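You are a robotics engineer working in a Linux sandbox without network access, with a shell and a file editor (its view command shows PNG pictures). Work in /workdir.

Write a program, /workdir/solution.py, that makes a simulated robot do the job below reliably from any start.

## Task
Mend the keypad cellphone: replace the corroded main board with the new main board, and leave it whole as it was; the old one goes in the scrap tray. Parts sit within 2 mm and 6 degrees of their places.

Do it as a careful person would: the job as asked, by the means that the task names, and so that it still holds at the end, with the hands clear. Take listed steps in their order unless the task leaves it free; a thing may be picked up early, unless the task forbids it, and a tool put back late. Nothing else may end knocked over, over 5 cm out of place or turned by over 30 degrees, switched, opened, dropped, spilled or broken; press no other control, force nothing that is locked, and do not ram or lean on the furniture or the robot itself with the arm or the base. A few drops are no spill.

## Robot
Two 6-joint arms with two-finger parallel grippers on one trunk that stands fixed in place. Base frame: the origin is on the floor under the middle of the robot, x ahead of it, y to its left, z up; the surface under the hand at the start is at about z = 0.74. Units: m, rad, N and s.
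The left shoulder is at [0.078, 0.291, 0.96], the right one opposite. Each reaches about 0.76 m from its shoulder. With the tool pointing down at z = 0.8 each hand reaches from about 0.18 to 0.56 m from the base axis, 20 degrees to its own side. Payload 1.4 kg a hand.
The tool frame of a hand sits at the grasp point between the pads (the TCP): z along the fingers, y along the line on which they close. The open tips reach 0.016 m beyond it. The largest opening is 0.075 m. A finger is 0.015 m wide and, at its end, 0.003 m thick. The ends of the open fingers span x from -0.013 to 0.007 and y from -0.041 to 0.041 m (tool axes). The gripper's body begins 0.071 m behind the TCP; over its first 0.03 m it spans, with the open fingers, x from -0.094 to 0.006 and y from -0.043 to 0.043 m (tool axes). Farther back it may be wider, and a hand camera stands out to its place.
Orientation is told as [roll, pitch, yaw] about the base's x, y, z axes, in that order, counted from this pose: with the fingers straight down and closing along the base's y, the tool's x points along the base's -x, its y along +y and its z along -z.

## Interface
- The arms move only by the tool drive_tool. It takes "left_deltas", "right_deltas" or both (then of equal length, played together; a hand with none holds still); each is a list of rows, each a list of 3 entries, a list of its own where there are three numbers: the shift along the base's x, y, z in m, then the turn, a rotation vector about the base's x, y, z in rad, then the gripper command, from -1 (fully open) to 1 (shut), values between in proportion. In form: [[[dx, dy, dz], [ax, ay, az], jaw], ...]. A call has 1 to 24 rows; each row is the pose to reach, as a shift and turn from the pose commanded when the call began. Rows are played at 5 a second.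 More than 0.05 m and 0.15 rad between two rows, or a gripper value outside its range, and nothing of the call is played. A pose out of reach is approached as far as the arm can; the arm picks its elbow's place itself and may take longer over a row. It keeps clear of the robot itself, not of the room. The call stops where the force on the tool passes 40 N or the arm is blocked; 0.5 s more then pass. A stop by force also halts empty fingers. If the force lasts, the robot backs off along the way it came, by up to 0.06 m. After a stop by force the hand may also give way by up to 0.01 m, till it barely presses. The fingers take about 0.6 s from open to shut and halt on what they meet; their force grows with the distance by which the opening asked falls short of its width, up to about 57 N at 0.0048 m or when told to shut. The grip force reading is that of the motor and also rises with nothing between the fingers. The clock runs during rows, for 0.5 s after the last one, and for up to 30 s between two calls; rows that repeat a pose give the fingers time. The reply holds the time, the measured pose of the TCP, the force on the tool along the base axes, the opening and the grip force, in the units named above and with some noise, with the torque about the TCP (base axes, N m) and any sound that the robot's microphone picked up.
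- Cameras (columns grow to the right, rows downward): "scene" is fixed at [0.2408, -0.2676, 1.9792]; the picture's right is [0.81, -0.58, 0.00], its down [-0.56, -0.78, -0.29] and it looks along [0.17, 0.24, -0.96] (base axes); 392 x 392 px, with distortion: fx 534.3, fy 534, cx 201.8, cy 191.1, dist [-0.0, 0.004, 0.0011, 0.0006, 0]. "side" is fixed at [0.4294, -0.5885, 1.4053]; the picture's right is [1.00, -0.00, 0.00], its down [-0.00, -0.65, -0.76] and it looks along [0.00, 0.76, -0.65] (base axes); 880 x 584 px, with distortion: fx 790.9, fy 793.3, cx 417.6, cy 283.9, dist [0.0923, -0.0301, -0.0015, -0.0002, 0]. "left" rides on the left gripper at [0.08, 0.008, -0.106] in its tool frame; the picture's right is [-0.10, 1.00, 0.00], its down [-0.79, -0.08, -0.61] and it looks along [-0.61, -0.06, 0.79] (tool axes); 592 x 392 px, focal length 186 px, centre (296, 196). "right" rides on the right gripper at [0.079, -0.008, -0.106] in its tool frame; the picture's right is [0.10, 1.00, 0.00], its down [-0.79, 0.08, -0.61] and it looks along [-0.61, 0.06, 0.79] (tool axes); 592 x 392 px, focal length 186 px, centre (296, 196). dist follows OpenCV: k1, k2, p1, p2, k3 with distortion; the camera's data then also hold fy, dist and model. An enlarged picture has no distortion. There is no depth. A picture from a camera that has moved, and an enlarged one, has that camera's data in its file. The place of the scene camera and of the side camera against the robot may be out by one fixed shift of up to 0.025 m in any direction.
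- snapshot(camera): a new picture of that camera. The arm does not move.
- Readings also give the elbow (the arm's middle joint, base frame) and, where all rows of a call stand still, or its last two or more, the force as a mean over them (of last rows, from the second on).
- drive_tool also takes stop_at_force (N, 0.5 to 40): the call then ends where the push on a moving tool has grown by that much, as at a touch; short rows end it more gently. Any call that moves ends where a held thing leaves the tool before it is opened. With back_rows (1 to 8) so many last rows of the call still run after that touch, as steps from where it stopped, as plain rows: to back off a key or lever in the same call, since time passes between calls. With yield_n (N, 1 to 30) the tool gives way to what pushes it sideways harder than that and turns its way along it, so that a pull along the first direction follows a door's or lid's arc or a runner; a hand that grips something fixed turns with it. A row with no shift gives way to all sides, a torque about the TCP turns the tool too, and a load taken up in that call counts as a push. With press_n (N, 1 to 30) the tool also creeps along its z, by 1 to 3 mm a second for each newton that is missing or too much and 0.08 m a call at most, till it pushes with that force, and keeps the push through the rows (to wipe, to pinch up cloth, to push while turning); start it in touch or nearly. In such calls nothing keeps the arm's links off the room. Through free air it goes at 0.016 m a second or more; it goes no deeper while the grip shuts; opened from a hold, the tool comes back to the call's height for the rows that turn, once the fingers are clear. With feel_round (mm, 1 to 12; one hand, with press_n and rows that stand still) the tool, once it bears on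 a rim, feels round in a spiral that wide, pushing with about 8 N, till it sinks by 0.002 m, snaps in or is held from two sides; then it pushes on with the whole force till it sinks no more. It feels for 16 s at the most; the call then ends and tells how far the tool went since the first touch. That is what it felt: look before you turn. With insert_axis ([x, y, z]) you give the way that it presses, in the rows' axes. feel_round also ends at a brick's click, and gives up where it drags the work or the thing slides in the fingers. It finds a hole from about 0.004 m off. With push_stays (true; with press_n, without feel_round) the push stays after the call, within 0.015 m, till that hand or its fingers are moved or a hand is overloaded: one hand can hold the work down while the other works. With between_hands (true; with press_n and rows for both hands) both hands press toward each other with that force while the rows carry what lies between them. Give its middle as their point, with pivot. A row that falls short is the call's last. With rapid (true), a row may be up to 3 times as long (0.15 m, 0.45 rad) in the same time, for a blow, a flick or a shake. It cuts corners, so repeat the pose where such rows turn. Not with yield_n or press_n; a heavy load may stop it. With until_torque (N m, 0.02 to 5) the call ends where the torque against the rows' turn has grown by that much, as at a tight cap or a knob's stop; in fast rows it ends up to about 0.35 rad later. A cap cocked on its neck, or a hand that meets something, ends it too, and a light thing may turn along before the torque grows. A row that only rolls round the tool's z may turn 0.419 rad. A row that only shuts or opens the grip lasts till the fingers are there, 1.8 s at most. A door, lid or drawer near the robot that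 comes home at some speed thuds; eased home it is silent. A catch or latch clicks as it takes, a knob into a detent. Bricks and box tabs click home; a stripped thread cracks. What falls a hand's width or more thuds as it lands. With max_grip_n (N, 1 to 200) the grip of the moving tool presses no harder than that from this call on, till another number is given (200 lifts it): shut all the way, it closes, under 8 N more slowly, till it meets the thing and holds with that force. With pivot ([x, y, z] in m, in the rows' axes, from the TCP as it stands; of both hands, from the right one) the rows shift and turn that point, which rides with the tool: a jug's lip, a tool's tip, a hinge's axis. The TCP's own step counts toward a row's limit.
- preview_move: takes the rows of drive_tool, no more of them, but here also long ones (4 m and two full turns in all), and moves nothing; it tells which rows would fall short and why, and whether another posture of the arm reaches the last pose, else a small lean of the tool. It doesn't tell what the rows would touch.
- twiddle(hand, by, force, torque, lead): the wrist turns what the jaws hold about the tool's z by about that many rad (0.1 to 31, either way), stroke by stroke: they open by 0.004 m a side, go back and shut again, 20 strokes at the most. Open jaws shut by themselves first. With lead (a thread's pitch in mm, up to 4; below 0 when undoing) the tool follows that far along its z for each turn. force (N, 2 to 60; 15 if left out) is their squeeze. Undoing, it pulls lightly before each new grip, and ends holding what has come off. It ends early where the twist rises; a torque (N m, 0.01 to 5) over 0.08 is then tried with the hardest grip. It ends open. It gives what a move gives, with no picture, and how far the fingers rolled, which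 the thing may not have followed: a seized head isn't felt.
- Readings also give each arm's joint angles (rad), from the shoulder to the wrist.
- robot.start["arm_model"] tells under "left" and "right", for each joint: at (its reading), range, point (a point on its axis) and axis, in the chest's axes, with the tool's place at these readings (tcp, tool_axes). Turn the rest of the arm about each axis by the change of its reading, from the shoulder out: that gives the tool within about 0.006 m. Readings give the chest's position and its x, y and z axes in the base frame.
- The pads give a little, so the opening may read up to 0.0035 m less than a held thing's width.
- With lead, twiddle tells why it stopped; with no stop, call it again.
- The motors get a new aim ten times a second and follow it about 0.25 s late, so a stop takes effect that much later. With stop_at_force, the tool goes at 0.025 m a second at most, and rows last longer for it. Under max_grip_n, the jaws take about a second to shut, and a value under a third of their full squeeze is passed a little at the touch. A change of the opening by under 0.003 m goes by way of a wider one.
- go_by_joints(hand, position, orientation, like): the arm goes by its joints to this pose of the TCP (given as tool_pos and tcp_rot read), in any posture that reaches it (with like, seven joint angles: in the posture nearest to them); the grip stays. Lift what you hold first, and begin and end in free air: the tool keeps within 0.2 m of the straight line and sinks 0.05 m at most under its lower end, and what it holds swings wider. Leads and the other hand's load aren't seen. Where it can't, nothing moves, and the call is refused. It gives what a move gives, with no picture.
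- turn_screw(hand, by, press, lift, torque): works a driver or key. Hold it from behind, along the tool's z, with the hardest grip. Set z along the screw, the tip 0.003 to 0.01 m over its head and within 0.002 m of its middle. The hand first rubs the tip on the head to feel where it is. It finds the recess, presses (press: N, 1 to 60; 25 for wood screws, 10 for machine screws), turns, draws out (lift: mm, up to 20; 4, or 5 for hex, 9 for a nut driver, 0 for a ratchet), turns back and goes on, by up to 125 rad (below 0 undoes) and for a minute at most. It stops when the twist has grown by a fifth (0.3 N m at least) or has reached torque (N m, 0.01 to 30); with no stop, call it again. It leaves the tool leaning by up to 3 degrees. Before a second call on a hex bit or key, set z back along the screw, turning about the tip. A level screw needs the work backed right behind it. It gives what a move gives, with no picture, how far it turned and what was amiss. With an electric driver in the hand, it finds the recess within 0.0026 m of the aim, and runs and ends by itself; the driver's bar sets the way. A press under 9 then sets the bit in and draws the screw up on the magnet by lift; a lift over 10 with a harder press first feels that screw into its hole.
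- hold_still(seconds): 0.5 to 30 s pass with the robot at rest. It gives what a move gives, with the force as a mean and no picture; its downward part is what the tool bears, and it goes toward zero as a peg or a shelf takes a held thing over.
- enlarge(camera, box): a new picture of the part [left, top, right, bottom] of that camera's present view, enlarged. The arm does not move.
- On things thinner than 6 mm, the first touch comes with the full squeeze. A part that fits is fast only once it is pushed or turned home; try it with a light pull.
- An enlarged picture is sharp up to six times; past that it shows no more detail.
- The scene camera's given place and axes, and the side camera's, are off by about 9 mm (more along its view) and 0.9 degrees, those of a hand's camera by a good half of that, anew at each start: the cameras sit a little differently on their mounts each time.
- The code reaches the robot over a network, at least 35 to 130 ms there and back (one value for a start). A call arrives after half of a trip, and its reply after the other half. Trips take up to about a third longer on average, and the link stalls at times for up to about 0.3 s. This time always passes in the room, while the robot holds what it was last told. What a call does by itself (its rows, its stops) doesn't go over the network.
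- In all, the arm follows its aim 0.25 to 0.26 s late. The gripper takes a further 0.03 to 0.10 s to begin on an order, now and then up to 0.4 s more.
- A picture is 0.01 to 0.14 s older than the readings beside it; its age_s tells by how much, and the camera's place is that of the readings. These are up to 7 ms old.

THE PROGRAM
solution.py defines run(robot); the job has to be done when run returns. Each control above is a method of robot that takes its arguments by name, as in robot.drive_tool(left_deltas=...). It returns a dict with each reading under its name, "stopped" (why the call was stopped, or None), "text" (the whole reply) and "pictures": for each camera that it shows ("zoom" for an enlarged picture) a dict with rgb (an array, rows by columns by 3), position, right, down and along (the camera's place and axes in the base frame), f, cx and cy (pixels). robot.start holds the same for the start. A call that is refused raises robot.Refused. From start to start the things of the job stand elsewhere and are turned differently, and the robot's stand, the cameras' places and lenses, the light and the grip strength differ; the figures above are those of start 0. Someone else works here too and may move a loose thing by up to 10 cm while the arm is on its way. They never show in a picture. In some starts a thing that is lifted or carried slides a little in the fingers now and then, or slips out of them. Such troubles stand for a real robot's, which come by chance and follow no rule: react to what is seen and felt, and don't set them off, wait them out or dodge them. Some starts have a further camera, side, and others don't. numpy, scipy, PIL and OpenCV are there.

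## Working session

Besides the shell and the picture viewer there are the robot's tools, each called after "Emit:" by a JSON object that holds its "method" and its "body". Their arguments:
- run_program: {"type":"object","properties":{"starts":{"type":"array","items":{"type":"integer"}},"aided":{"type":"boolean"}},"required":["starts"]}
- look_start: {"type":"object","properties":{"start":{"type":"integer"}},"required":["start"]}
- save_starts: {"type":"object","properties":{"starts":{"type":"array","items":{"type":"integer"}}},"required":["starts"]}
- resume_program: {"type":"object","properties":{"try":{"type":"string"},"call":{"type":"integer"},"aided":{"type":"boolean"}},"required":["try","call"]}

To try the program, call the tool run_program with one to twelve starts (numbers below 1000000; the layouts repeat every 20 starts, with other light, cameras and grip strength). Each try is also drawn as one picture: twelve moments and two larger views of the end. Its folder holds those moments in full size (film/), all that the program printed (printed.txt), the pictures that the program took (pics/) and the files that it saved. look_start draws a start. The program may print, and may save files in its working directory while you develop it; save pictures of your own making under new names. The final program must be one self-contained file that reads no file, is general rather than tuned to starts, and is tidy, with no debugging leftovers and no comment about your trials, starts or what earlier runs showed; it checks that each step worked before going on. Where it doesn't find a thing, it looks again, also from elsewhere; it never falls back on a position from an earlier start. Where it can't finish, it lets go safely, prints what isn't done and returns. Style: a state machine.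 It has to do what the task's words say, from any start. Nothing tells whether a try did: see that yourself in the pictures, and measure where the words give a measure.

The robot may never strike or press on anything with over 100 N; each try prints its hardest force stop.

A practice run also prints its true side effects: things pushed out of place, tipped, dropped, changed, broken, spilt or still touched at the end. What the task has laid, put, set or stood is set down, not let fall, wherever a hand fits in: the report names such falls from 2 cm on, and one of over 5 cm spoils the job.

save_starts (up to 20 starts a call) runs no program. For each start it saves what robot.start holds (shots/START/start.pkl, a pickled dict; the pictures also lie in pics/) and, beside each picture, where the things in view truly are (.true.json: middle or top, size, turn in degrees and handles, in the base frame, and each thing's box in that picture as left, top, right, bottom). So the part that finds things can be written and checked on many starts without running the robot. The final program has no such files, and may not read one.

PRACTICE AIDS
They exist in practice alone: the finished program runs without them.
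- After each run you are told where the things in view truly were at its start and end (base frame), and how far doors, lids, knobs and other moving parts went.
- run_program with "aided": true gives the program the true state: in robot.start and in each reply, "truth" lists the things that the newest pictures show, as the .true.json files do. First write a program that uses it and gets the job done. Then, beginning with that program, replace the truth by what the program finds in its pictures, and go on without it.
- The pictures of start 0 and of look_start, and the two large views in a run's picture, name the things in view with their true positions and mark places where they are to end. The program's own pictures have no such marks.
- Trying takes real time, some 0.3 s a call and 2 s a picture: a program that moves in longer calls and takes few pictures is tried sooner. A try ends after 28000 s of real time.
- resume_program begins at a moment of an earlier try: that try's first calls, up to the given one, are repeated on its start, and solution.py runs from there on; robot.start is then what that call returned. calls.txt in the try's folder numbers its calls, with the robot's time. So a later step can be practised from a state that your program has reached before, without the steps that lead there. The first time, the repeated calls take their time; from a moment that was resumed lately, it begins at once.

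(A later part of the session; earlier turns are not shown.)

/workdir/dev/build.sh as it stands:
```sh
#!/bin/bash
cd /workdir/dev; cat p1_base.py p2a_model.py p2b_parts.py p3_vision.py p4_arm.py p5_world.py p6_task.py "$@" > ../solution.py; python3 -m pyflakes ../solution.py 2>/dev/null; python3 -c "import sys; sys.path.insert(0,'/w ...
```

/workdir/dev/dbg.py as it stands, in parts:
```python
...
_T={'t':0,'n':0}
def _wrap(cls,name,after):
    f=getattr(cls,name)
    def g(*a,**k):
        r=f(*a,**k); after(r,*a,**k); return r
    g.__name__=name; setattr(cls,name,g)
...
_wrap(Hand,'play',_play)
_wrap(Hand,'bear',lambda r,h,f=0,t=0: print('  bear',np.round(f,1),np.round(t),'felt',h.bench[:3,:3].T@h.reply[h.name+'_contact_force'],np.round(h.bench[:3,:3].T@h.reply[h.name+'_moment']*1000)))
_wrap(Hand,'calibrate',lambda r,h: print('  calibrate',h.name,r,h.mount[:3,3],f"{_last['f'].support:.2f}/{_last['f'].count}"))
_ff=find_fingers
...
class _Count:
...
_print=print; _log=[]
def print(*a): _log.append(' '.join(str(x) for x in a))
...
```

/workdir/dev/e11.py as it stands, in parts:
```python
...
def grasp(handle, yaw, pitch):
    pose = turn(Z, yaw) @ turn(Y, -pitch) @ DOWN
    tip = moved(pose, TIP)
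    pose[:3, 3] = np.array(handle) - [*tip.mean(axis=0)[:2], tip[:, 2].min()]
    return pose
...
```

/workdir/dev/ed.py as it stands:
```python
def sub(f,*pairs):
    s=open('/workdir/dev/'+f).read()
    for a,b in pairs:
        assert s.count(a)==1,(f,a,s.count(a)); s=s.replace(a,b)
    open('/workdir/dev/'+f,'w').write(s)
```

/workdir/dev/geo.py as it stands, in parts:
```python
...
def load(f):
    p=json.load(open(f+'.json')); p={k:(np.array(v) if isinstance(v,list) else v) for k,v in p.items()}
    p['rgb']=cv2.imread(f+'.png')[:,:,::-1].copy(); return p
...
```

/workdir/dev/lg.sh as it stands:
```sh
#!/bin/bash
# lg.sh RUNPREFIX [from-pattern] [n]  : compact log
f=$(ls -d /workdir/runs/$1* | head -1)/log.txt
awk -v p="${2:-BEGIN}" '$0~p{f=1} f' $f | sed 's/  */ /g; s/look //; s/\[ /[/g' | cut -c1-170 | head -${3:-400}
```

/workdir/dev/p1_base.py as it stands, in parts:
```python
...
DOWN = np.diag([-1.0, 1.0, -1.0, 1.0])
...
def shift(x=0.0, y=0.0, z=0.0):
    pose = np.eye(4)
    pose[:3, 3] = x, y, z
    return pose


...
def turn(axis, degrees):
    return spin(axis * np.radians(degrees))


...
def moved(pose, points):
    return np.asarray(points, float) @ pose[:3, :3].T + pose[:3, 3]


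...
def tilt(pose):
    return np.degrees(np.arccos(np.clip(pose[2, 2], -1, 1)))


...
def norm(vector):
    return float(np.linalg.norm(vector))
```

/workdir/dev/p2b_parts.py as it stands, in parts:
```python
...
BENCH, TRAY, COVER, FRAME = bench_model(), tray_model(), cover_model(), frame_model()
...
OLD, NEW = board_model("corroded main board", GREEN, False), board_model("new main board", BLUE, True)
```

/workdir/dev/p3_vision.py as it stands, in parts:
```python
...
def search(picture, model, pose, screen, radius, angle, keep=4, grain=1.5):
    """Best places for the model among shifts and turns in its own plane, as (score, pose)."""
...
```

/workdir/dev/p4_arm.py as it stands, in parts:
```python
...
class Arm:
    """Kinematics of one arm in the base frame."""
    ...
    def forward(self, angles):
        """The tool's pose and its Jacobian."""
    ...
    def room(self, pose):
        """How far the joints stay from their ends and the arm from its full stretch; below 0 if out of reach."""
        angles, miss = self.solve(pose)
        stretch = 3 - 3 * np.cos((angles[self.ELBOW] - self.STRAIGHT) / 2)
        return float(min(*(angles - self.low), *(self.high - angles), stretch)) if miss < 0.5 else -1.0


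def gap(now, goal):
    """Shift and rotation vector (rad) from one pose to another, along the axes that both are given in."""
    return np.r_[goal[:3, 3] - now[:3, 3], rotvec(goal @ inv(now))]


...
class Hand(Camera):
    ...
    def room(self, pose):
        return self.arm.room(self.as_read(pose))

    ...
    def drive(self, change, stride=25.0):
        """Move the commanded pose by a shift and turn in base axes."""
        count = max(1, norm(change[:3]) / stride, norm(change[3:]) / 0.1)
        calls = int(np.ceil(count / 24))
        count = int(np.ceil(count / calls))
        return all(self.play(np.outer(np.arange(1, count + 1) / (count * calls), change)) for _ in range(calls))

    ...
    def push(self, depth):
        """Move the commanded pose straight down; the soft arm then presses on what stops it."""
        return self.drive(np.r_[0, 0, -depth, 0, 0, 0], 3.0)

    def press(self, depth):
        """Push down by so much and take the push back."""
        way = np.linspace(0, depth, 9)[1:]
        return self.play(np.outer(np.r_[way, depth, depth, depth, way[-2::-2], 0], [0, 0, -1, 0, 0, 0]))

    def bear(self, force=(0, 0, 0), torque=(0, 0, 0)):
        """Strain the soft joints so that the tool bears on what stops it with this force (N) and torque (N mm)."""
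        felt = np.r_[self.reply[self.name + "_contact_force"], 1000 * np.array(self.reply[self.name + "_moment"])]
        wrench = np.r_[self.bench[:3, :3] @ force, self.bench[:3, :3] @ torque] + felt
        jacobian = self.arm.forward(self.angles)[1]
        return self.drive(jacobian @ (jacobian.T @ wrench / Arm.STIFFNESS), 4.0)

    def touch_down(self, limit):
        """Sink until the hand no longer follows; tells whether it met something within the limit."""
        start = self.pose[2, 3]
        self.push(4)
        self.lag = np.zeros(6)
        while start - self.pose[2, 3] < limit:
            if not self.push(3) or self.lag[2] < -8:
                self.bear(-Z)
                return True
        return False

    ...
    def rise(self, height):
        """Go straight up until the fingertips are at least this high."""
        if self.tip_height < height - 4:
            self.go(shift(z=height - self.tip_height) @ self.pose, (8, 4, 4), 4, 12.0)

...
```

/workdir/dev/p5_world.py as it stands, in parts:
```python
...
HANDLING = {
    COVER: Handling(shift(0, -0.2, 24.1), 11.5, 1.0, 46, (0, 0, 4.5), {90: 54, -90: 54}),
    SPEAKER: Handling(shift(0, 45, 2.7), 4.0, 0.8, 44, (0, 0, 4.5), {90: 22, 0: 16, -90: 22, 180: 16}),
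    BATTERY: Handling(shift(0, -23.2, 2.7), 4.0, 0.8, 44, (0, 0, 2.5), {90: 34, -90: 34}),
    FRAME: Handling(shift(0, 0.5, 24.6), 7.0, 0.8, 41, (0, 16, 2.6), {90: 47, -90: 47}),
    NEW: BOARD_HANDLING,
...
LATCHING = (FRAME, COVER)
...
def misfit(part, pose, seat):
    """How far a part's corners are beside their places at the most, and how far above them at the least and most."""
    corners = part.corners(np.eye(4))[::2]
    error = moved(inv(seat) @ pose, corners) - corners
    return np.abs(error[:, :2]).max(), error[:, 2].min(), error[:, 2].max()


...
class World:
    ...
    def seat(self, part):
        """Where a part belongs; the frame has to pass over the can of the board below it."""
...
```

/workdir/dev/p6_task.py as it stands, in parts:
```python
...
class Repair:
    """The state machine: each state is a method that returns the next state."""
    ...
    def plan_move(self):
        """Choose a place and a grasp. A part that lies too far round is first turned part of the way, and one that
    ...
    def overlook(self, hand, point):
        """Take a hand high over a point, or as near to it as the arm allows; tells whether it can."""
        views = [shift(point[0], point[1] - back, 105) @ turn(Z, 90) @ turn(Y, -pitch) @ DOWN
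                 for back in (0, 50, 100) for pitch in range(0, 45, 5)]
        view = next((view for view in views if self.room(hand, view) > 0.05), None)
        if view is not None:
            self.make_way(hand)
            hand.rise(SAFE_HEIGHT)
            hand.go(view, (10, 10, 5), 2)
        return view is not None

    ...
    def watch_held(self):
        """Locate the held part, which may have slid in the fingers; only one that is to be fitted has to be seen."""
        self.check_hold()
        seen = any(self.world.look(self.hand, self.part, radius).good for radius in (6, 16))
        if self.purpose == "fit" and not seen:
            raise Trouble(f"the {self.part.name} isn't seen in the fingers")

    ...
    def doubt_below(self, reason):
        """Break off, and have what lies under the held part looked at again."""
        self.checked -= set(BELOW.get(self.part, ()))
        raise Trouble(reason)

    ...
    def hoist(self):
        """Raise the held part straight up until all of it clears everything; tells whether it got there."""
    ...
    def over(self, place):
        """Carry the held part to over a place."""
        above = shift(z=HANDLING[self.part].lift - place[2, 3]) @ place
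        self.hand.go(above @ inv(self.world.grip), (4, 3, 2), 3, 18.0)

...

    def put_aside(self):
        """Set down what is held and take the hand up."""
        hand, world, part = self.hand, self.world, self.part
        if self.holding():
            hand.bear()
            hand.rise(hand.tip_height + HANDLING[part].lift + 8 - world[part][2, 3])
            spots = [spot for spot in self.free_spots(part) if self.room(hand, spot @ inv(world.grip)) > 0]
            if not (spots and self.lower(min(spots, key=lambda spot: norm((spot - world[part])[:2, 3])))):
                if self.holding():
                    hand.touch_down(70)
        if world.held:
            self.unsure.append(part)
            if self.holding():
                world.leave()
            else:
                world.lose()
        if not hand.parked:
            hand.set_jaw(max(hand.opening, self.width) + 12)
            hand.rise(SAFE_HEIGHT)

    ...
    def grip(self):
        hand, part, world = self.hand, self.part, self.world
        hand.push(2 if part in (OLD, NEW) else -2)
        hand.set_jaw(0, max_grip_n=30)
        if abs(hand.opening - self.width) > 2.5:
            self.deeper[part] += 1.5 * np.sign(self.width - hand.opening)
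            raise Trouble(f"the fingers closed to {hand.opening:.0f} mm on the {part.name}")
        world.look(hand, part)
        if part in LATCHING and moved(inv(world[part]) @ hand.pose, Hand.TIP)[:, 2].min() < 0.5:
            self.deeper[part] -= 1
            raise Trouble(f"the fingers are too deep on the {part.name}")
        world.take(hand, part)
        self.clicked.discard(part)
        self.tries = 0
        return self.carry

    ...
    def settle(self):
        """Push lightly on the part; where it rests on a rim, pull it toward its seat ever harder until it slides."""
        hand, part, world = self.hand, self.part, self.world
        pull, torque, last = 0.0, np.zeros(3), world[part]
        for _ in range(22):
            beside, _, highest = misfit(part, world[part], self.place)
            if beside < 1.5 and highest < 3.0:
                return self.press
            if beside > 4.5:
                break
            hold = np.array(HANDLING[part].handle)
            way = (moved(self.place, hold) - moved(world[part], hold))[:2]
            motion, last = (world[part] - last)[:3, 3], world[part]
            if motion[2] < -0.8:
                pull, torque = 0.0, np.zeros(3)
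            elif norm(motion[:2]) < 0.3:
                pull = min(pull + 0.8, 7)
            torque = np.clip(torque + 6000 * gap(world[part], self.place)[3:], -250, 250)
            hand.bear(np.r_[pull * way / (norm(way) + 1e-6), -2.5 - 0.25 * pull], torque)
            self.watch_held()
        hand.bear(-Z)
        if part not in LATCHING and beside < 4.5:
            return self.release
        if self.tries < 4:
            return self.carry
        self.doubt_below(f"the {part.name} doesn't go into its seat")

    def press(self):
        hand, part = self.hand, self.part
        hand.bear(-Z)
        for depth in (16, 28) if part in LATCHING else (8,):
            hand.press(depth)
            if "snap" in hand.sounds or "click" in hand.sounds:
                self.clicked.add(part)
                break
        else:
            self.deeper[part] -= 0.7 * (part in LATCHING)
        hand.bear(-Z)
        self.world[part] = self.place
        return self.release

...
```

```bash
cd /workdir/dev; cat > z1.py <<'EOF'
import pickle,time
for f in 'p1_base p2a_model p2b_parts p3_vision p4_arm p5_world p6_task'.split(): exec(open(f'/workdir/dev/{f}.py').read())
class R: start=pickle.load(open('/workdir/shots/0/start.pkl','rb'))
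for c in [(432,80),(503,151),(361,151),(503,80),(467,186),(467,115),(467,45),(397,115)]:
    s=Repair(R); w=s.world; out=[]; t=time.time()
    for h in s.hands: h.bench=shift(*c,748)@turn(Z,-45)
    for part,pur in ((COVER,'clear'),(FRAME,'clear'),(OLD,'scrap'),(NEW,'fit'),(FRAME,'fit'),(COVER,'fit')):
        s.part,s.purpose=part,pur
        try: s.plan_move()
        except Trouble as e: out.append('FAIL'); continue
        out.append(f"{s.purpose[:2]} {s.hand.name[0]}{s.yaw}/{tilt(s.grasp@DOWN):.0f} {s.room(s.hand,w[part]@s.grasp):.2f},{s.room(s.hand,s.place@s.grasp):.2f} @{s.place[0,3]:.0f},{s.place[1,3]:.0f}")
        w[part]=s.place
    print(c,' | '.join(out),f'{time.time()-t:.0f}s')
EOF
python3 z1.py
```

```text
(432, 80) cl l90/0 0.49,0.73 @-190,5 | cl l90/0 0.46,0.94 @-110,0 | sc r90/36 0.57,0.25 @251,-6 | fi r90/27 0.26,0.34 @-0,0 | fi l90/0 0.94,0.46 @0,0 | fi l90/0 0.73,0.49 @0,-0 4s
(503, 151) cl l90/0 0.25,0.97 @-190,5 | cl l90/3 0.24,0.77 @-110,0 | sc r90/51 0.33,0.12 @251,-11 | fi l0/36 0.25,0.91 @-0,0 | fi l90/3 0.77,0.24 @0,0 | fi l90/0 0.97,0.25 @0,-0 11s
(361, 151) cl l90/0 0.87,0.42 @-190,5 | cl l90/0 0.86,0.70 @-110,0 | sc r90/27 0.27,0.27 @251,-6 | fi l90/0 0.29,0.86 @-0,0 | fi l90/0 0.70,0.86 @0,0 | fi l90/0 0.42,0.87 @0,-0 2s
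(503, 80) cl l90/3 0.15,1.00 @-190,5 | cl l90/12 0.20,0.80 @-110,0 | sc r90/51 0.61,0.15 @251,-6 | fi r90/42 0.25,0.41 @-0,0 | fi l90/12 0.80,0.20 @0,0 | fi l90/3 1.00,0.15 @0,-0 8s
(467, 186) cl l90/0 0.49,0.89 @-190,5 | cl l90/0 0.44,0.89 @-110,0 | sc r90/51 0.32,0.16 @251,-6 | fi l0/24 0.23,0.88 @-0,0 | fi l90/0 0.89,0.44 @0,0 | fi l90/0 0.89,0.49 @0,-0 5s
(467, 115) cl l90/0 0.39,0.87 @-190,5 | cl l90/0 0.34,0.88 @-110,0 | sc r90/48 0.56,0.25 @251,-6 | fi l0/30 0.23,0.93 @-0,0 | fi l90/0 0.88,0.34 @0,0 | fi l90/0 0.87,0.39 @0,-0 6s
(467, 45) cl l90/0 0.23,0.93 @-190,5 | cl l90/0 0.20,0.80 @-110,0 | sc r90/42 0.70,0.23 @251,-6 | fi r90/30 0.24,0.41 @-0,0 | fi l90/0 0.80,0.20 @0,0 | fi l90/0 0.93,0.23 @0,-0 5s
(397, 115) cl l90/0 0.76,0.57 @-190,5 | cl l90/0 0.72,0.88 @-110,0 | sc r90/30 0.40,0.24 @251,-6 | fi l0/18 0.29,1.01 @-0,0 | fi l90/0 0.88,0.72 @0,0 | fi l90/0 0.57,0.76 @0,-0 3s
```

```bash
cd /workdir/dev; cat > x5.py <<'EOF'


def run(robot):
    s=Repair(_Count(robot)); state=s.begin; w=s.world
    try:
        while not (state==s.carry and s.part is FRAME): state=state()
        s.purpose='fit'; s.place=HANDLING[FRAME].seat; h=s.hand
        for rep in range(8):
            s.hoist(); s.over(shift(-50)@s.place); s.tries=0; state=s.carry; n=_T['n']
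            while state!=s.press: state=state()
            print('OK',rep,s.tries,_T['n']-n); h.bear()
    except Trouble as e: print('T',e)
    finally:
        pickle.dump(_rec,open('rec.pkl','wb')); pickle.dump(_states,open('states.pkl','wb'))
        pickle.dump({k:robot.start[k] for k in('arm_model','chest position','chest axes')},open('start.pkl','wb'))
        open('log.txt','w').write('\n'.join(_log)+'\n')
        _print('\n'.join(l for l in _log if not l.startswith(('#','  ')))[-420:])
EOF
./build.sh dbg.py x5.py
```

```text
(no output)
```

Emit:
{"method": "run_program", "body": {"starts": [5,6], "aided": true}}

```text
start 5: the program ran to its end; ended at 303 s after 287 calls; force stops 0; side effects: kp frame is still touched; picture: runs/024_start5/film.png
truly, at the start (base frame, m): new main board middle [0.457, 0.055, 0.76], turned -45.0 degrees; front shell middle [0.361, 0.151, 0.771], turned -45.0 degrees; orange back cover middle [0.361, 0.151, 0.78], turned -45.0 degrees; scrap top [0.542, -0.029, 0.752], turned -45.0 degrees; repair board middle [0.347, 0.137, 0.748], turned -45.0 degrees; phone holder middle [0.361, 0.151, 0.758], turned -45.0 degrees; repair leaflet middle [0.512, 0.332, 0.873], turned -45.0 degrees; scrap tray middle [0.542, -0.029, 0.76], turned -45.0 degrees
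truly, at the end (base frame, m): new main board middle [0.457, 0.055, 0.76], turned -45.0 degrees; keypad phone battery middle [0.345, 0.135, 0.779], turned -45.0 degrees; loudspeaker middle [0.393, 0.183, 0.78], turned -45.0 degrees; front shell middle [0.361, 0.151, 0.771], turned -45.0 degrees; inner frame middle [0.361, 0.151, 0.778], turned -45.0 degrees; orange back cover middle [0.23, 0.289, 0.756], turned -45.0 degrees; corroded main board middle [0.361, 0.151, 0.776], turned -45.0 degrees; scrap top [0.542, -0.029, 0.752], turned -45.0 degrees; phone holder middle [0.361, 0.151, 0.758], turned -45.0 degrees; repair board middle [0.347, 0.137, 0.748], turned -45.0 degrees; repair leaflet middle [0.512, 0.332, 0.873], turned -45.0 degrees; scrap tray middle [0.542, -0.029, 0.76], turned -45.0 degrees
OK 0 1 18
OK 1 1 18
OK 2 1 22
OK 3 1 16
OK 4 1 18
OK 5 2 35
OK 6 2 37
OK 7 1 16

start 6: the program ran to its end; ended at 136 s after 122 calls; force stops 0; side effects: kp shell is still touched; kp frame is still touched; picture: runs/024_start6/film.png
truly, at the start (base frame, m): new main board middle [0.598, -0.016, 0.76], turned -45.0 degrees; front shell middle [0.503, 0.08, 0.771], turned -45.0 degrees; orange back cover middle [0.503, 0.08, 0.78], turned -45.0 degrees; scrap top [0.683, -0.1, 0.752], turned -45.0 degrees; phone holder middle [0.503, 0.08, 0.758], turned -45.0 degrees; repair board middle [0.489, 0.066, 0.748], turned -45.0 degrees; repair leaflet middle [0.657, 0.255, 0.873], turned -47.0 degrees
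truly, at the end (base frame, m): new main board middle [0.598, -0.016, 0.76], turned -45.0 degrees; keypad phone battery middle [0.534, 0.042, 0.777], turned -43.0 degrees; loudspeaker middle [0.58, 0.092, 0.782], turned -43.0 degrees; front shell middle [0.501, 0.081, 0.771], turned -45.0 degrees; inner frame middle [0.55, 0.058, 0.777], turned -43.0 degrees; orange back cover middle [0.367, 0.221, 0.756], turned -47.0 degrees; corroded main board middle [0.502, 0.081, 0.776], turned -45.0 degrees; scrap top [0.683, -0.1, 0.752], turned -45.0 degrees; phone holder middle [0.501, 0.081, 0.758], turned -45.0 degrees; repair board middle [0.488, 0.066, 0.748], turned -45.0 degrees; repair leaflet middle [0.657, 0.255, 0.873], turned -47.0 degrees; scrap tray middle [0.683, -0.1, 0.76], turned -45.0 degrees
OK 0 1 18
T the left hand can't reach so far
```

```bash
cd /workdir/dev; ./lg.sh 024_start6 'REACH frame' 80 | sed 's/tool.*lag/lag/'
```

```text
#57 t=60 REACH frame clear
 #62 frame b0.70/155 p0.88/287 [-1. -0.6 0.5 -0.2 0.2 0. ] lag 1 Fz 0.2 
 #65 frame b0.73/159 p0.87/283 [-1.2 -0.6 0.5 -0.3 0.1 0.2] lag -3 Fz 0.7 
 #69 frame b0.75/163 p0.86/280 [-1.2 -0.6 0.5 -0.3 0.1 0.2] lag 2 Fz -1.2 
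#69 t=74 GRIP frame clear
 #72 frame b0.79/144 p0.87/276 [-1.1 -0.6 0.5 -0.2 0.1 0. ] lag 3 Fz 0.4 
 #73 > left ['heard: pop'] F [3.5, -1.8, -2.4]
 #75 frame b0.80/144 p0.82/260 [-2. -0.5 16.7 0.1 0.1 0. ] lag 8 Fz -1.2 
#77 t=83 CARRY frame fit
 #79 frame b0.85/145 p0.85/270 [-2.2 5.3 19.9 -0. -0.6 0. ] lag 2 Fz -0.8 
#79 t=84 FIT frame fit
 #81 frame b0.82/150 p0.88/280 [0.2 1.7 17. -0.1 -0.2 0. ] lag -2 Fz -0.6 
 #83 frame b0.83/150 p0.83/264 [-1.6 -0.4 11.9 -0.2 0. 0.1] lag -0 Fz 0.3 
 #85 frame b0.82/149 p0.84/266 [-1.2 -1. 11. -0.2 -0.1 0.1] lag -1 Fz 0.5 
 #87 frame b0.79/143 p0.84/268 [-0.1 -0.9 9.5 0.2 -0.1 -0.2] lag -2 Fz -0.6 
 #89 frame b0.76/134 p0.84/268 [-0.1 -1.1 8.5 0.1 -0.1 -0.1] lag -2 Fz 0.6 
 #91 frame b0.79/139 p0.85/269 [0.1 -0.9 7.4 0.1 -0.2 -0.1] lag -3 Fz 0.8 
#91 t=93 SETTLE frame fit
 bear [-0.7 0.3 -2.7] [-10. 18. 10.] felt [0.9 -0.7 1.6] [0. 28. -10.]
 #93 frame b0.80/139 p0.88/280 [-2.4 -1.7 5.1 -0.1 0.4 -0.1] lag -11 Fz 1.6 
 #94 > left ['heard: snap'] F [-5.3, 3.9, -1.0]
 bear [0. 0. -2.5] [14. -44. 7.] felt [-6.5 -0.9 -1. ] [-179. -146. -60.]
 #95 frame b0.78/148 p0.88/281 [-1.3 -0.8 0.8 -0.1 0.2 0.1] lag -8 Fz -1.0 
OK 0 1 18
 bear 0 0 felt [-5.9 -1.1 3.2] [157. -823. -140.]
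 #98 > left ['heard: pop'] F [7.0, -3.6, -2.9]
 #100 frame b0.73/125 p0.79/252 [-29.7 -10.8 10. -1. 5.2 -0.9] lag 5 Fz -2.2 
 #104 frame b0.76/124 p0.75/239 [-32.6 -14.9 19.5 0.3 0.3 -1.4] lag 0 Fz 0.1 
#107 t=114 CARRY frame fit
 #110 frame b0.76/142 p0.84/268 [-1. 1.9 19.5 -0.4 -0.4 0.2] lag -1 Fz 0.4 
#110 t=116 FIT frame fit
 #112 frame b0.77/143 p0.78/249 [-0.9 1. 17.2 -0.5 -0.3 0.2] lag -2 Fz 0.9 
 #114 frame b0.70/124 p0.82/261 [-1.3 -0.5 11.9 -0.2 -0.1 0.2] lag -1 Fz 0.2 
 #116 frame b0.72/127 p0.82/261 [-1.4 -0.5 11.3 0.1 0.1 0.1] lag -1 Fz 0.4 
 #118 frame b0.77/135 p0.82/263 [-0.6 0.1 7. 0. -0. -0.2] lag 0 Fz 0.7 
#118 t=125 SETTLE frame fit
 bear [-0.5 -0.6 -2.7] [-1. 2. 19.] felt [-5.2 -0.8 -0.2] [0. 14. -30.]
 #121 frame b0.73/114 p0.74/236 [79.1 24.9 45.8 5.9 -16.9 1.9] lag 0 Fz -0.2 
 bear [-0. -0. -1.] 0 felt [-2.3 -1.5 -0.3] [34. -64. 0.]
#122 t=136 CARRY frame fit
T the left hand can't reach so far
```

```bash
cd /workdir/dev; ./lg.sh 024_start5 'FIT frame' 400 | sed 's/tool.*lag/lag/; s/frame b[^[]*//' | awk '/SETTLE/{f=1} /^OK/{print; f=0} f' | head -120
```

```text
#78 t=78 SETTLE frame fit
 bear [-0.6 -0.5 -2.7] [-41. 10. -8.] felt [2.4 0.7 3.3] [57. -99. 40.]
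 #80 [-2.5 -1.3 3.6 -0. -0.5 -0.1] lag -8 Fz 3.3 
 bear [0. 0. -2.5] [1. 51. 5.] felt [1.1 1.1 0.9] [57. -85. 30.]
 #82 [-2.5 -1.3 3.7 -0.1 -0.4 -0.1] lag -5 Fz 0.9 
 bear [0.6 0.5 -2.7] [7. 90. 14.] felt [2.3 1.3 1. ] [-7. -92. -10.]
 #84 [-1.8 -0.3 1.4 0.6 -0.5 0. ] lag -5 Fz 1.0 
OK 0 1 18
#101 t=104 SETTLE frame fit
 bear [-0.6 0.6 -2.7] [-3. 13. 5.] felt [3.7 1.4 4.2] [99. 14. 0.]
 #103 [0.1 -1. 7. -0. 0.1 -0. ] lag -7 Fz 4.2 
 bear [-1.1 1.1 -2.9] [2. 7. 8.] felt [-2.5 -2.8 1.2] [-142. 56. -30.]
 #105 [0.1 1.7 3.8 0.6 0.1 0.1] lag -0 Fz 1.2 
 bear [-0. -0. -2.5] [-60. -12. -5.] felt [3. 0.9 1.1] [14. -28. 20.]
 #107 [-1.6 0.7 1.2 0.3 0.3 0. ] lag -2 Fz 1.1 
OK 1 1 18
#125 t=129 SETTLE frame fit
 bear [-0. 0.8 -2.7] [26. -41. -12.] felt [-0.8 -0.8 2.2] [57. -28. 30.]
 #127 [-1.5 -0.5 7.1 -0.3 0.5 -0.2] lag -6 Fz 2.2 
 bear [0.4 0.7 -2.7] [53. -92. 12.] felt [-1.7 -1.1 3.8] [57. -71. -20.]
 #129 [-1.7 -0.7 7.1 -0.3 0.5 -0.2] lag -7 Fz 3.8 
 bear [1. 1.3 -2.9] [87. -149. 34.] felt [4.5 2.3 2.6] [78. 21. 20.]
 #131 [-1.8 -0.7 7.2 -0.3 0.6 -0.2] lag -6 Fz 2.6 
 bear [1.6 1.8 -3.1] [114. -211. 56.] felt [-6.4 -3.3 4. ] [-163. 106. -20.]
 #133 [0. 1.3 3. 0.3 0.6 -0.1] lag 3 Fz 4.0 
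 bear [-0. -0. -2.5] [-30. -64. 15.] felt [1.3 0.2 -0.9] [-42. 28. 0.]
 #135 [-1.4 0.8 1.5 0.2 0.7 0.1] lag 1 Fz -0.9 
OK 2 1 22
#152 t=159 SETTLE frame fit
 bear [0. 0.8 -2.7] [15. -33. -5.] felt [1. -1. 0.5] [-7. 49. 40.]
 #154 [-1.7 1.4 6.3 0.4 0.6 0. ] lag -2 Fz 0.5 
 bear [0. -0. -2.5] [-44. -66. -1.] felt [-1.6 -0.6 -0.6] [-35. -50. -40.]
 #156 [-0.8 0.7 2. 0.2 0.2 0.3] lag -1 Fz -0.6 
OK 3 1 16
#174 t=180 SETTLE frame fit
 bear [-0.8 -0. -2.7] [-32. 21. 9.] felt [-2.8 -2. 2.7] [-49. -21. -30.]
 #176 [0.3 0.2 6.9 0.4 -0.1 0.2] lag -3 Fz 2.7 
 bear [-1.6 -0.1 -2.9] [-71. 29. -8.] felt [4.3 2.5 2. ] [50. -78. -30.]
 #178 [-2.3 -0.9 3.3 -0.1 -0.5 -0. ] lag -3 Fz 2.0 
 bear [0. 0. -2.5] [6. 49. 0.] felt [-1.4 -0.7 0.2] [-7. -35. 10.]
 #180 [-1.7 -0. 1.2 0.2 -0.6 0. ] lag 1 Fz 0.2 
OK 4 1 18
#198 t=205 SETTLE frame fit
 bear [-0.5 0.6 -2.7] [19. 17. 10.] felt [2.8 1.4 2.3] [-163. 148. -60.]
 #200 [13.8 5.7 7.8 1. -3.2 0.2] lag -4 Fz 2.3 
 bear [-0. -0. -1.] 0 felt [-3.5 -2. 2.9] [-99. 212. -50.]
#201 t=211 CARRY frame fit
 #205 [26. 12.1 13.8 0.9 -0. 1. ] lag 1 Fz -1.7 
 #207 [-3.2 -3. 14.2 -0.6 0.2 -0.2] lag 3 Fz -2.2 
#207 t=216 FIT frame fit
 #209 [-2.2 -1.5 13.4 -0.1 -0.2 -0.1] lag -1 Fz -0.6 
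 #211 [-0.9 -0.9 13.7 -0.2 -0.2 -0.1] lag -4 Fz 0.2 
 #213 [0.3 0.1 11.5 -0.1 -0.5 -0.1] lag -4 Fz 0.2 
 #215 [-0.6 0.6 8.6 0.1 -0.1 -0. ] lag -3 Fz 0.6 
 #217 [0.3 1.1 7.3 0.1 -0.4 -0.1] lag -4 Fz 0.5 
#217 t=224 SETTLE frame fit
 bear [-0.6 -0.5 -2.7] [-15. 37. 7.] felt [-1.8 -0.4 0.7] [127. -28. 20.]
 #219 [-1.8 -0.8 3.6 -0.4 0.3 0.2] lag -5 Fz 0.7 
 bear [0. 0. -2.5] [45. -33. -21.] felt [1.1 0.1 2.6] [0. -85. -10.]
 #221 [-1.7 -0.4 1.2 -0.2 0.2 0.1] lag -7 Fz 2.6 
OK 5 2 35
#237 t=242 SETTLE frame fit
 bear [-0.1 0.8 -2.7] [36. -3. 5.] felt [2.6 0.2 5. ] [177. -219. -40.]
 #239 [-3.9 -2.6 7.8 -0.8 0.6 0. ] lag -9 Fz 5.0 
 bear [0.6 0.5 -2.7] [118. -62. 4.] felt [3.5 0.6 0.2] [7. -64. -40.]
 #241 [-3.9 -2.7 7.9 -0.8 0.4 -0.1] lag -3 Fz 0.2 
 bear [1.2 1.1 -2.9] [204. -101. 13.] felt [-5.2 -3.2 2.7] [-92. 106. -10.]
 #243 [13.4 6.2 7.7 1.5 -3. 0.1] lag -4 Fz 2.7 
 bear [-0. -0. -1.] 0 felt [3.5 2.5 0. ] [35. 7. -40.]
#244 t=258 CARRY frame fit
 #248 [-11.5 -6.2 15.4 -0.5 1.8 -0.7] lag 2 Fz -1.0 
 #250 [-2. -1.6 18.4 -0. 0.1 -0.3] lag 0 Fz 0.2 
#250 t=264 FIT frame fit
 #252 [0.9 -0. 17.3 0.3 -0.6 -0.3] lag -3 Fz -0.1 
 #254 [0.7 1.8 12.7 0.3 -0.5 0. ] lag -2 Fz -0.7 
 #256 [-1.2 0.7 10.1 0.1 -0.1 0.1] lag -2 Fz 1.5 
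 #258 [-1.7 0.5 8.5 -0.1 0.3 0.1] lag -2 Fz 0.0 
 #260 [-1.8 0.4 7.3 -0.2 0.1 0.1] lag -2 Fz -0.2 
#260 t=271 SETTLE frame fit
 bear [0.8 -0.2 -2.7] [20. -14. -9.] felt [1.4 1.1 1.2] [-7. 49. -10.]
 #262 [-2.2 -1.1 3.9 -0.4 -0.1 0.1] lag -4 Fz 1.2 
 #263 > left ['heard: snap'] F [-4.9, 1.4, 1.1]
 bear [0. 0. -2.5] [42. 9. -5.] felt [-4.5 -2.5 1.1] [71. -495. 20.]
 #264 [-1.2 -0. 0.2 0.1 -0.3 0.1] lag -2 Fz 1.1 
OK 6 2 37
#282 t=292 SETTLE frame fit
 bear [-0.8 0.2 -2.7] [0. 10. -12.] felt [7. 1.8 -0.4] [42. -28. 30.]
 #284 [-2.5 -1. 3.5 0.2 -0. 0. ] lag -4 Fz -0.4 
 #285 > left ['heard: snap'] F [1.6, 0.9, 1.8]
 bear [0. 0. -2.5] [-17. 3. -4.] felt [0.5 1.8 1.8] [-77. -389. -70.]
 #286 [-1.2 -0.2 0.2 0.3 -0.1 0. ] lag -1 Fz 1.8 
OK 7 1 16
```

```bash
cd /workdir/dev; cat > e_c.py <<'EOF'
from ed import sub
s=open('p4_arm.py').read()
def between(a,b): 
    i=s.index(a); return s[i:s.index(b,i)]
sub('p4_arm.py',(between("    def bear(","    def touch_down"),
'''    def bear(self, force=(0, 0, 0), torque=(0, 0, 0)):
        """Strain the soft joints so that the tool bears on what stops it with this much more force (N) and
        torque (N mm) than when its lag was last cleared."""
        wrench = np.r_[self.bench[:3, :3] @ force, self.bench[:3, :3] @ torque]
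        jacobian = self.arm.forward(self.angles)[1]
        return self.drive(jacobian @ (jacobian.T @ wrench / Arm.STIFFNESS) - self.lag, 4.0)

'''),
("                self.bear(-Z)","                self.push(self.lag[2] + 3)"))
s=open('p6_task.py').read()
sub('p6_task.py',
("            hand.bear()\n            hand.rise(","            hand.rise("),
(between('        """Push lightly on the part;','    def press(self)'),
'''        """Ease the part into its seat. One that doesn't go in is lifted off again, or gripped anew if it can lie."""
        part = self.part
        self.hand.lag = np.zeros(6)
        try:
            beside, seated = self.ease_in()
        finally:
            self.hand.bear()
        if seated:
            return self.press
        if part not in LATCHING and beside < 4.5:
            return self.release
        if self.tries < 4:
            return self.carry
        self.doubt_below(f"the {part.name} doesn't go into its seat")

'''),
('''    def put_aside(self):''','''    def ease_in(self):
        """Push lightly on the held part, and where it rests on a rim pull it toward its seat ever harder until it
        slides. Tells how far it ends beside the seat, and whether it is in."""
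        part, world = self.part, self.world
        pull, torque, last = 0.0, np.zeros(3), shift(z=1) @ world[part]
        for _ in range(20):
            beside, _, highest = misfit(part, world[part], self.place)
            if beside < 1.5 and highest < 3.0 or beside > 4.5:
                break
            way = (moved(self.place, HANDLING[part].handle) - moved(world[part], HANDLING[part].handle))[:2]
            motion, last = (world[part] - last)[:3, 3], world[part]
            if motion[2] < -0.8:
                pull, torque = 0.0, np.zeros(3)
            else:
                slid = norm(motion[:2])
                pull = np.clip(pull + (0.6 if slid < 0.3 else 0.3 * (norm(way) - slid)), 0, 6)
                torque = np.clip(torque + 6000 * gap(world[part], self.place)[3:], -250, 250)
            self.hand.bear(np.r_[pull * way / (norm(way) + 1e-6), -1.8 - 0.3 * pull], torque)
            self.watch_held()
        return beside, beside < 1.5 and highest < 3.0

    def put_aside(self):'''),
("        hand.bear(-Z)\n        for depth in","        for depth in"),
("        hand.bear(-Z)\n        self.world[part] = self.place","        hand.bear()\n        self.world[part] = self.place"))
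s=open('dbg.py').read()
sub('dbg.py',(between("_wrap(Hand,'bear'","_wrap(Hand,'calibrate'"),"_wrap(Hand,'bear',lambda r,h,f=0,t=0: print('  bear',np.round(f,1),np.round(t)))\n"))
sub('x5.py',("s.place=HANDLING[FRAME].seat; h=s.hand","s.place=HANDLING[FRAME].seat; h=s.hand; w.seat=lambda p,f=w.seat: s.place if p is FRAME else f(p)"),("; h.bear()",""),("s=Repair(_Count(robot));","global _dump; _dump=lambda s:0\n    s=Repair(_Count(robot));"))
EOF
python3 e_c.py && ./build.sh dbg.py x5.py
```

```text
(no output)
```

Emit:
{"method": "run_program", "body": {"starts": [5,6], "aided": true}}

```text
start 5: the program ran to its end; ended at 248 s after 279 calls; force stops 0; side effects: kp frame is still touched; picture: runs/025_start5/film.png
truly, at the start (base frame, m): new main board middle [0.457, 0.055, 0.76], turned -45.0 degrees; front shell middle [0.361, 0.151, 0.771], turned -45.0 degrees; orange back cover middle [0.361, 0.151, 0.78], turned -45.0 degrees; scrap top [0.542, -0.029, 0.752], turned -45.0 degrees; repair board middle [0.347, 0.137, 0.748], turned -45.0 degrees; phone holder middle [0.361, 0.151, 0.758], turned -45.0 degrees; repair leaflet middle [0.512, 0.332, 0.873], turned -45.0 degrees; scrap tray middle [0.542, -0.029, 0.76], turned -45.0 degrees
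truly, at the end (base frame, m): new main board middle [0.457, 0.055, 0.76], turned -45.0 degrees; keypad phone battery middle [0.345, 0.135, 0.781], turned -45.0 degrees; loudspeaker middle [0.393, 0.183, 0.782], turned -45.0 degrees; front shell middle [0.361, 0.151, 0.771], turned -45.0 degrees; inner frame middle [0.361, 0.151, 0.78], turned -45.0 degrees; orange back cover middle [0.229, 0.289, 0.756], turned -45.0 degrees; corroded main board middle [0.361, 0.151, 0.776], turned -45.0 degrees; scrap top [0.542, -0.029, 0.752], turned -45.0 degrees; phone holder middle [0.361, 0.151, 0.758], turned -45.0 degrees; repair board middle [0.347, 0.137, 0.748], turned -45.0 degrees; repair leaflet middle [0.512, 0.332, 0.873], turned -45.0 degrees; scrap tray middle [0.542, -0.029, 0.76], turned -45.0 degrees
OK 0 1 23
OK 1 1 25
OK 2 1 21
OK 3 1 17
OK 4 1 25
OK 5 1 29
OK 6 1 23
OK 7 1 23

start 6: the program ran to its end; ended at 72 s after 66 calls; force stops 0; side effects: kp frame is still touched; picture: runs/025_start6/film.png
truly, at the start (base frame, m): new main board middle [0.598, -0.016, 0.76], turned -45.0 degrees; front shell middle [0.503, 0.08, 0.771], turned -45.0 degrees; orange back cover middle [0.503, 0.08, 0.78], turned -45.0 degrees; scrap top [0.683, -0.1, 0.752], turned -45.0 degrees; phone holder middle [0.503, 0.08, 0.758], turned -45.0 degrees; repair board middle [0.489, 0.066, 0.748], turned -45.0 degrees; repair leaflet middle [0.657, 0.255, 0.873], turned -47.0 degrees
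truly, at the end (base frame, m): new main board middle [0.598, -0.016, 0.76], turned -45.0 degrees; keypad phone battery middle [0.486, 0.064, 0.779], turned -45.0 degrees; loudspeaker middle [0.535, 0.112, 0.78], turned -45.0 degrees; front shell middle [0.503, 0.08, 0.771], turned -45.0 degrees; inner frame middle [0.503, 0.08, 0.778], turned -45.0 degrees; orange back cover middle [0.374, 0.218, 0.756], turned -45.0 degrees; corroded main board middle [0.503, 0.08, 0.776], turned -45.0 degrees; scrap top [0.683, -0.1, 0.752], turned -45.0 degrees; phone holder middle [0.503, 0.08, 0.758], turned -45.0 degrees; repair board middle [0.489, 0.066, 0.748], turned -45.0 degrees; repair leaflet middle [0.657, 0.255, 0.873], turned -47.0 degrees; scrap tray middle [0.683, -0.1, 0.76], turned -45.0 degrees
T the fingers are too deep on the inner frame
```

```bash
cd /workdir/dev; ./lg.sh 025_start6 'REACH cover' 80 | sed 's/ \[[^]]*\] tool/ tool/'
```

```text
#23 t=27 REACH cover clear
 #26 cover b0.86/174 p0.96/209 tool [-0.8 1.1 24.6] lag -3 Fz 0.6 
 #28 cover b0.81/157 p0.93/206 tool [0.2 1.6 10.6] lag -3 Fz 0.8 
 #30 cover b0.88/167 p0.93/203 tool [-0.8 1.2 5.8] lag -4 Fz 0.5 
#30 t=32 GRIP cover clear
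 #33 cover b0.82/146 p0.87/166 tool [0. 1.1 4.2] lag -0 Fz 0.9 
#33 t=35 CARRY cover clear
 #34 > left ['heard: pop'] F [0.2, -0.6, -0.9]
 #36 cover b0.90/178 p0.83/159 tool [0. 1.2 4.3] lag 6 Fz -0.3 
 #40 cover b0.66/155 p0.88/168 tool [0. 1. 4.5] lag 1 Fz 0.8 
#40 t=42 SET_DOWN cover clear
#48 t=51 RELEASE cover clear
#51 t=54 APPROACH frame clear
 plan left yaw 90 pitch 15 room [0.18, 0.8] 12
 #55 frame b0.75/170 p0.86/281 tool [0.4 19.6 36.3] lag -1 Fz -0.8 
 #56 muster [] ['0.97/123', '0.79/73'] 
#56 t=58 REACH frame clear
 #59 frame b0.76/166 p0.88/286 tool [0.9 17.7 19.3] lag -3 Fz 0.5 
 #61 frame b0.74/162 p0.89/289 tool [0. 15.7 8.1] lag -3 Fz -0.3 
 #63 frame b0.72/153 p0.86/281 tool [1.8 14.8 4.8] lag -4 Fz 0.4 
#63 t=68 GRIP frame clear
 #66 frame b0.74/148 p0.88/277 tool [-0.1 14.1 2.2] lag 0 Fz -0.5 
T the fingers are too deep on the inner frame
```

```bash
cd /workdir/dev; cat > fl.py <<'EOF'
# compact FIT/SETTLE traces
import sys,glob,re
for d in sorted(glob.glob(f'/workdir/runs/{sys.argv[1]}*')):
    on=False; out=''
    for l in open(d+'/log.txt'):
        if l.startswith('#'):
            w=l.split(); on=w[2] in('FIT','SETTLE')
            if w[2]=='FIT': out+=f'\n{w[0]} {w[3]}:'
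            if w[2]=='SETTLE': out+=' ||'
            if w[2] in('PRESS','RECOVER') : out+=' '+w[2][:3]
        elif l.startswith('OK'): on=False
        elif on and ' look ' in l:
            v=re.search(r'\[([^]]*)\]',l).group(1).split(); v=[float(x) for x in v]; out+=f' ({v[0]:.1f},{v[1]:.1f},{v[2]:.1f}'+(f';{v[3]:.1f},{v[4]:.1f},{v[5]:.1f}' if max(map(abs,v[3:]))>.75 else '')+')'+'?'*('NOT' in l)
        elif on and ' bear ' in l and '[' in l:
            v=[float(x) for x in re.search(r'\[([^]]*)\]',l).group(1).split()]; out+=f' p{(v[0]**2+v[1]**2)**.5:.1f}'
        elif on and 'heard' in l: out+=' '+re.search(r'heard: (\w+)',l).group(1)
    print(d[-12:],out)
EOF
python3 fl.py 025_start5
```

```text
s/025_start5 
#67 frame: (-1.3,0.6,14.7) (-0.3,0.9,11.5) (0.3,1.2,11.3) (1.6,0.6,10.2) (1.3,0.4,8.3) (0.9,0.2,7.1) || p0.0 (1.0,0.2,7.1) p0.6 (0.9,0.2,7.1) p1.2 (-1.5,-1.0,4.8;0.0,-1.3,-0.2) p0.0 (-0.7,-0.7,1.2;0.3,-1.9,0.0) snap
#94 frame: (-0.4,1.4,15.3) (-0.1,0.7,11.8) (-1.2,0.1,10.2) (0.7,-0.6,8.4) (0.8,-0.6,6.8) || p0.0 (0.8,-0.6,6.8) p0.6 (0.8,-0.6,6.8) p1.2 (0.5,-0.1,6.7) p1.1 (0.3,0.0,6.8) p1.7 (-1.3,-0.5,3.7) p0.0 (-0.7,-0.3,1.1)
#124 frame: (-0.1,-0.4,14.6) (0.5,0.6,11.4) (-0.3,1.8,9.6) (-0.2,1.9,8.8) (-0.2,1.6,7.1) || p0.0 (-0.2,1.6,7.1) p0.6 (-0.1,1.5,7.1) p1.2 (-0.3,-0.7,6.6;-1.0,-0.0,0.1) p0.8 (0.0,0.2,1.5)
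#149 frame: (-0.5,-0.7,13.1) (1.2,0.1,11.4) (1.7,0.2,10.5) (-0.8,-1.1,6.2) || p0.0 (-0.2,-0.3,5.3) p0.0 (-0.8,-0.4,3.6) p0.0 (-0.7,-0.4,2.0)
#169 frame: (0.4,1.1,14.6) (-0.4,0.5,9.4) (-1.0,-0.1,8.2) (0.2,-0.8,7.1) || p0.0 (0.3,-0.8,6.8) p0.6 (0.3,-0.8,6.7) p1.2 (0.3,-0.8,6.7) p1.8 (0.3,-0.7,6.7) p2.4 (-1.5,1.1,4.1;0.8,0.2,0.1) p0.0 (-0.7,0.3,2.8) p0.0 (-0.5,-0.1,1.1)
#198 frame: (-0.6,1.4,14.1) (-0.0,1.1,11.5) (2.4,0.1,10.4) (2.0,-0.1,10.3) (0.3,-1.0,8.8) (0.3,-0.9,8.5) (1.5,-0.0,6.8) || p0.0 (1.5,-0.0,6.8) p0.6 (1.4,0.0,6.8) p1.2 (0.4,-0.1,6.8) p1.0 (0.2,-0.2,6.8) p1.6 (-1.4,0.9,3.5) snap p0.0 (-0.3,0.0,0.5)
#231 frame: (-1.4,0.1,15.5) (-1.3,0.2,12.6) (-0.0,-0.5,10.1) (0.0,-0.5,8.7) (1.3,0.1,6.8) || p0.0 (1.3,0.1,6.8) p0.6 (1.2,0.1,6.8) p1.2 (-1.5,-1.1,5.8) p0.0 (-1.5,-1.0,3.7) p0.0 (-0.5,-0.5,2.0)
#258 frame: (-1.9,1.1,15.6) (-1.0,0.1,10.6) (-0.6,0.3,9.6) (1.2,-0.4,7.8) (1.0,-0.4,7.0) || p0.0 (1.0,-0.3,6.9) p0.6 (0.9,-0.3,6.9) p1.2 (0.2,-0.1,6.8) p1.0 (-1.4,0.5,5.6) p0.0 (-0.7,0.3,2.2)
```

```bash
cd /workdir/dev; python3 - <<'EOF'
from ed import sub
sub('p6_task.py',("hand.push(2 if part in (OLD, NEW) else -2)","hand.push(2 if part in (OLD, NEW) else -3)"))
sub('p5_world.py',("(0, 16, 2.6)","(0, 16, 2.9)"))
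EOF
./build.sh dbg.py
```

```text
(no output)
```

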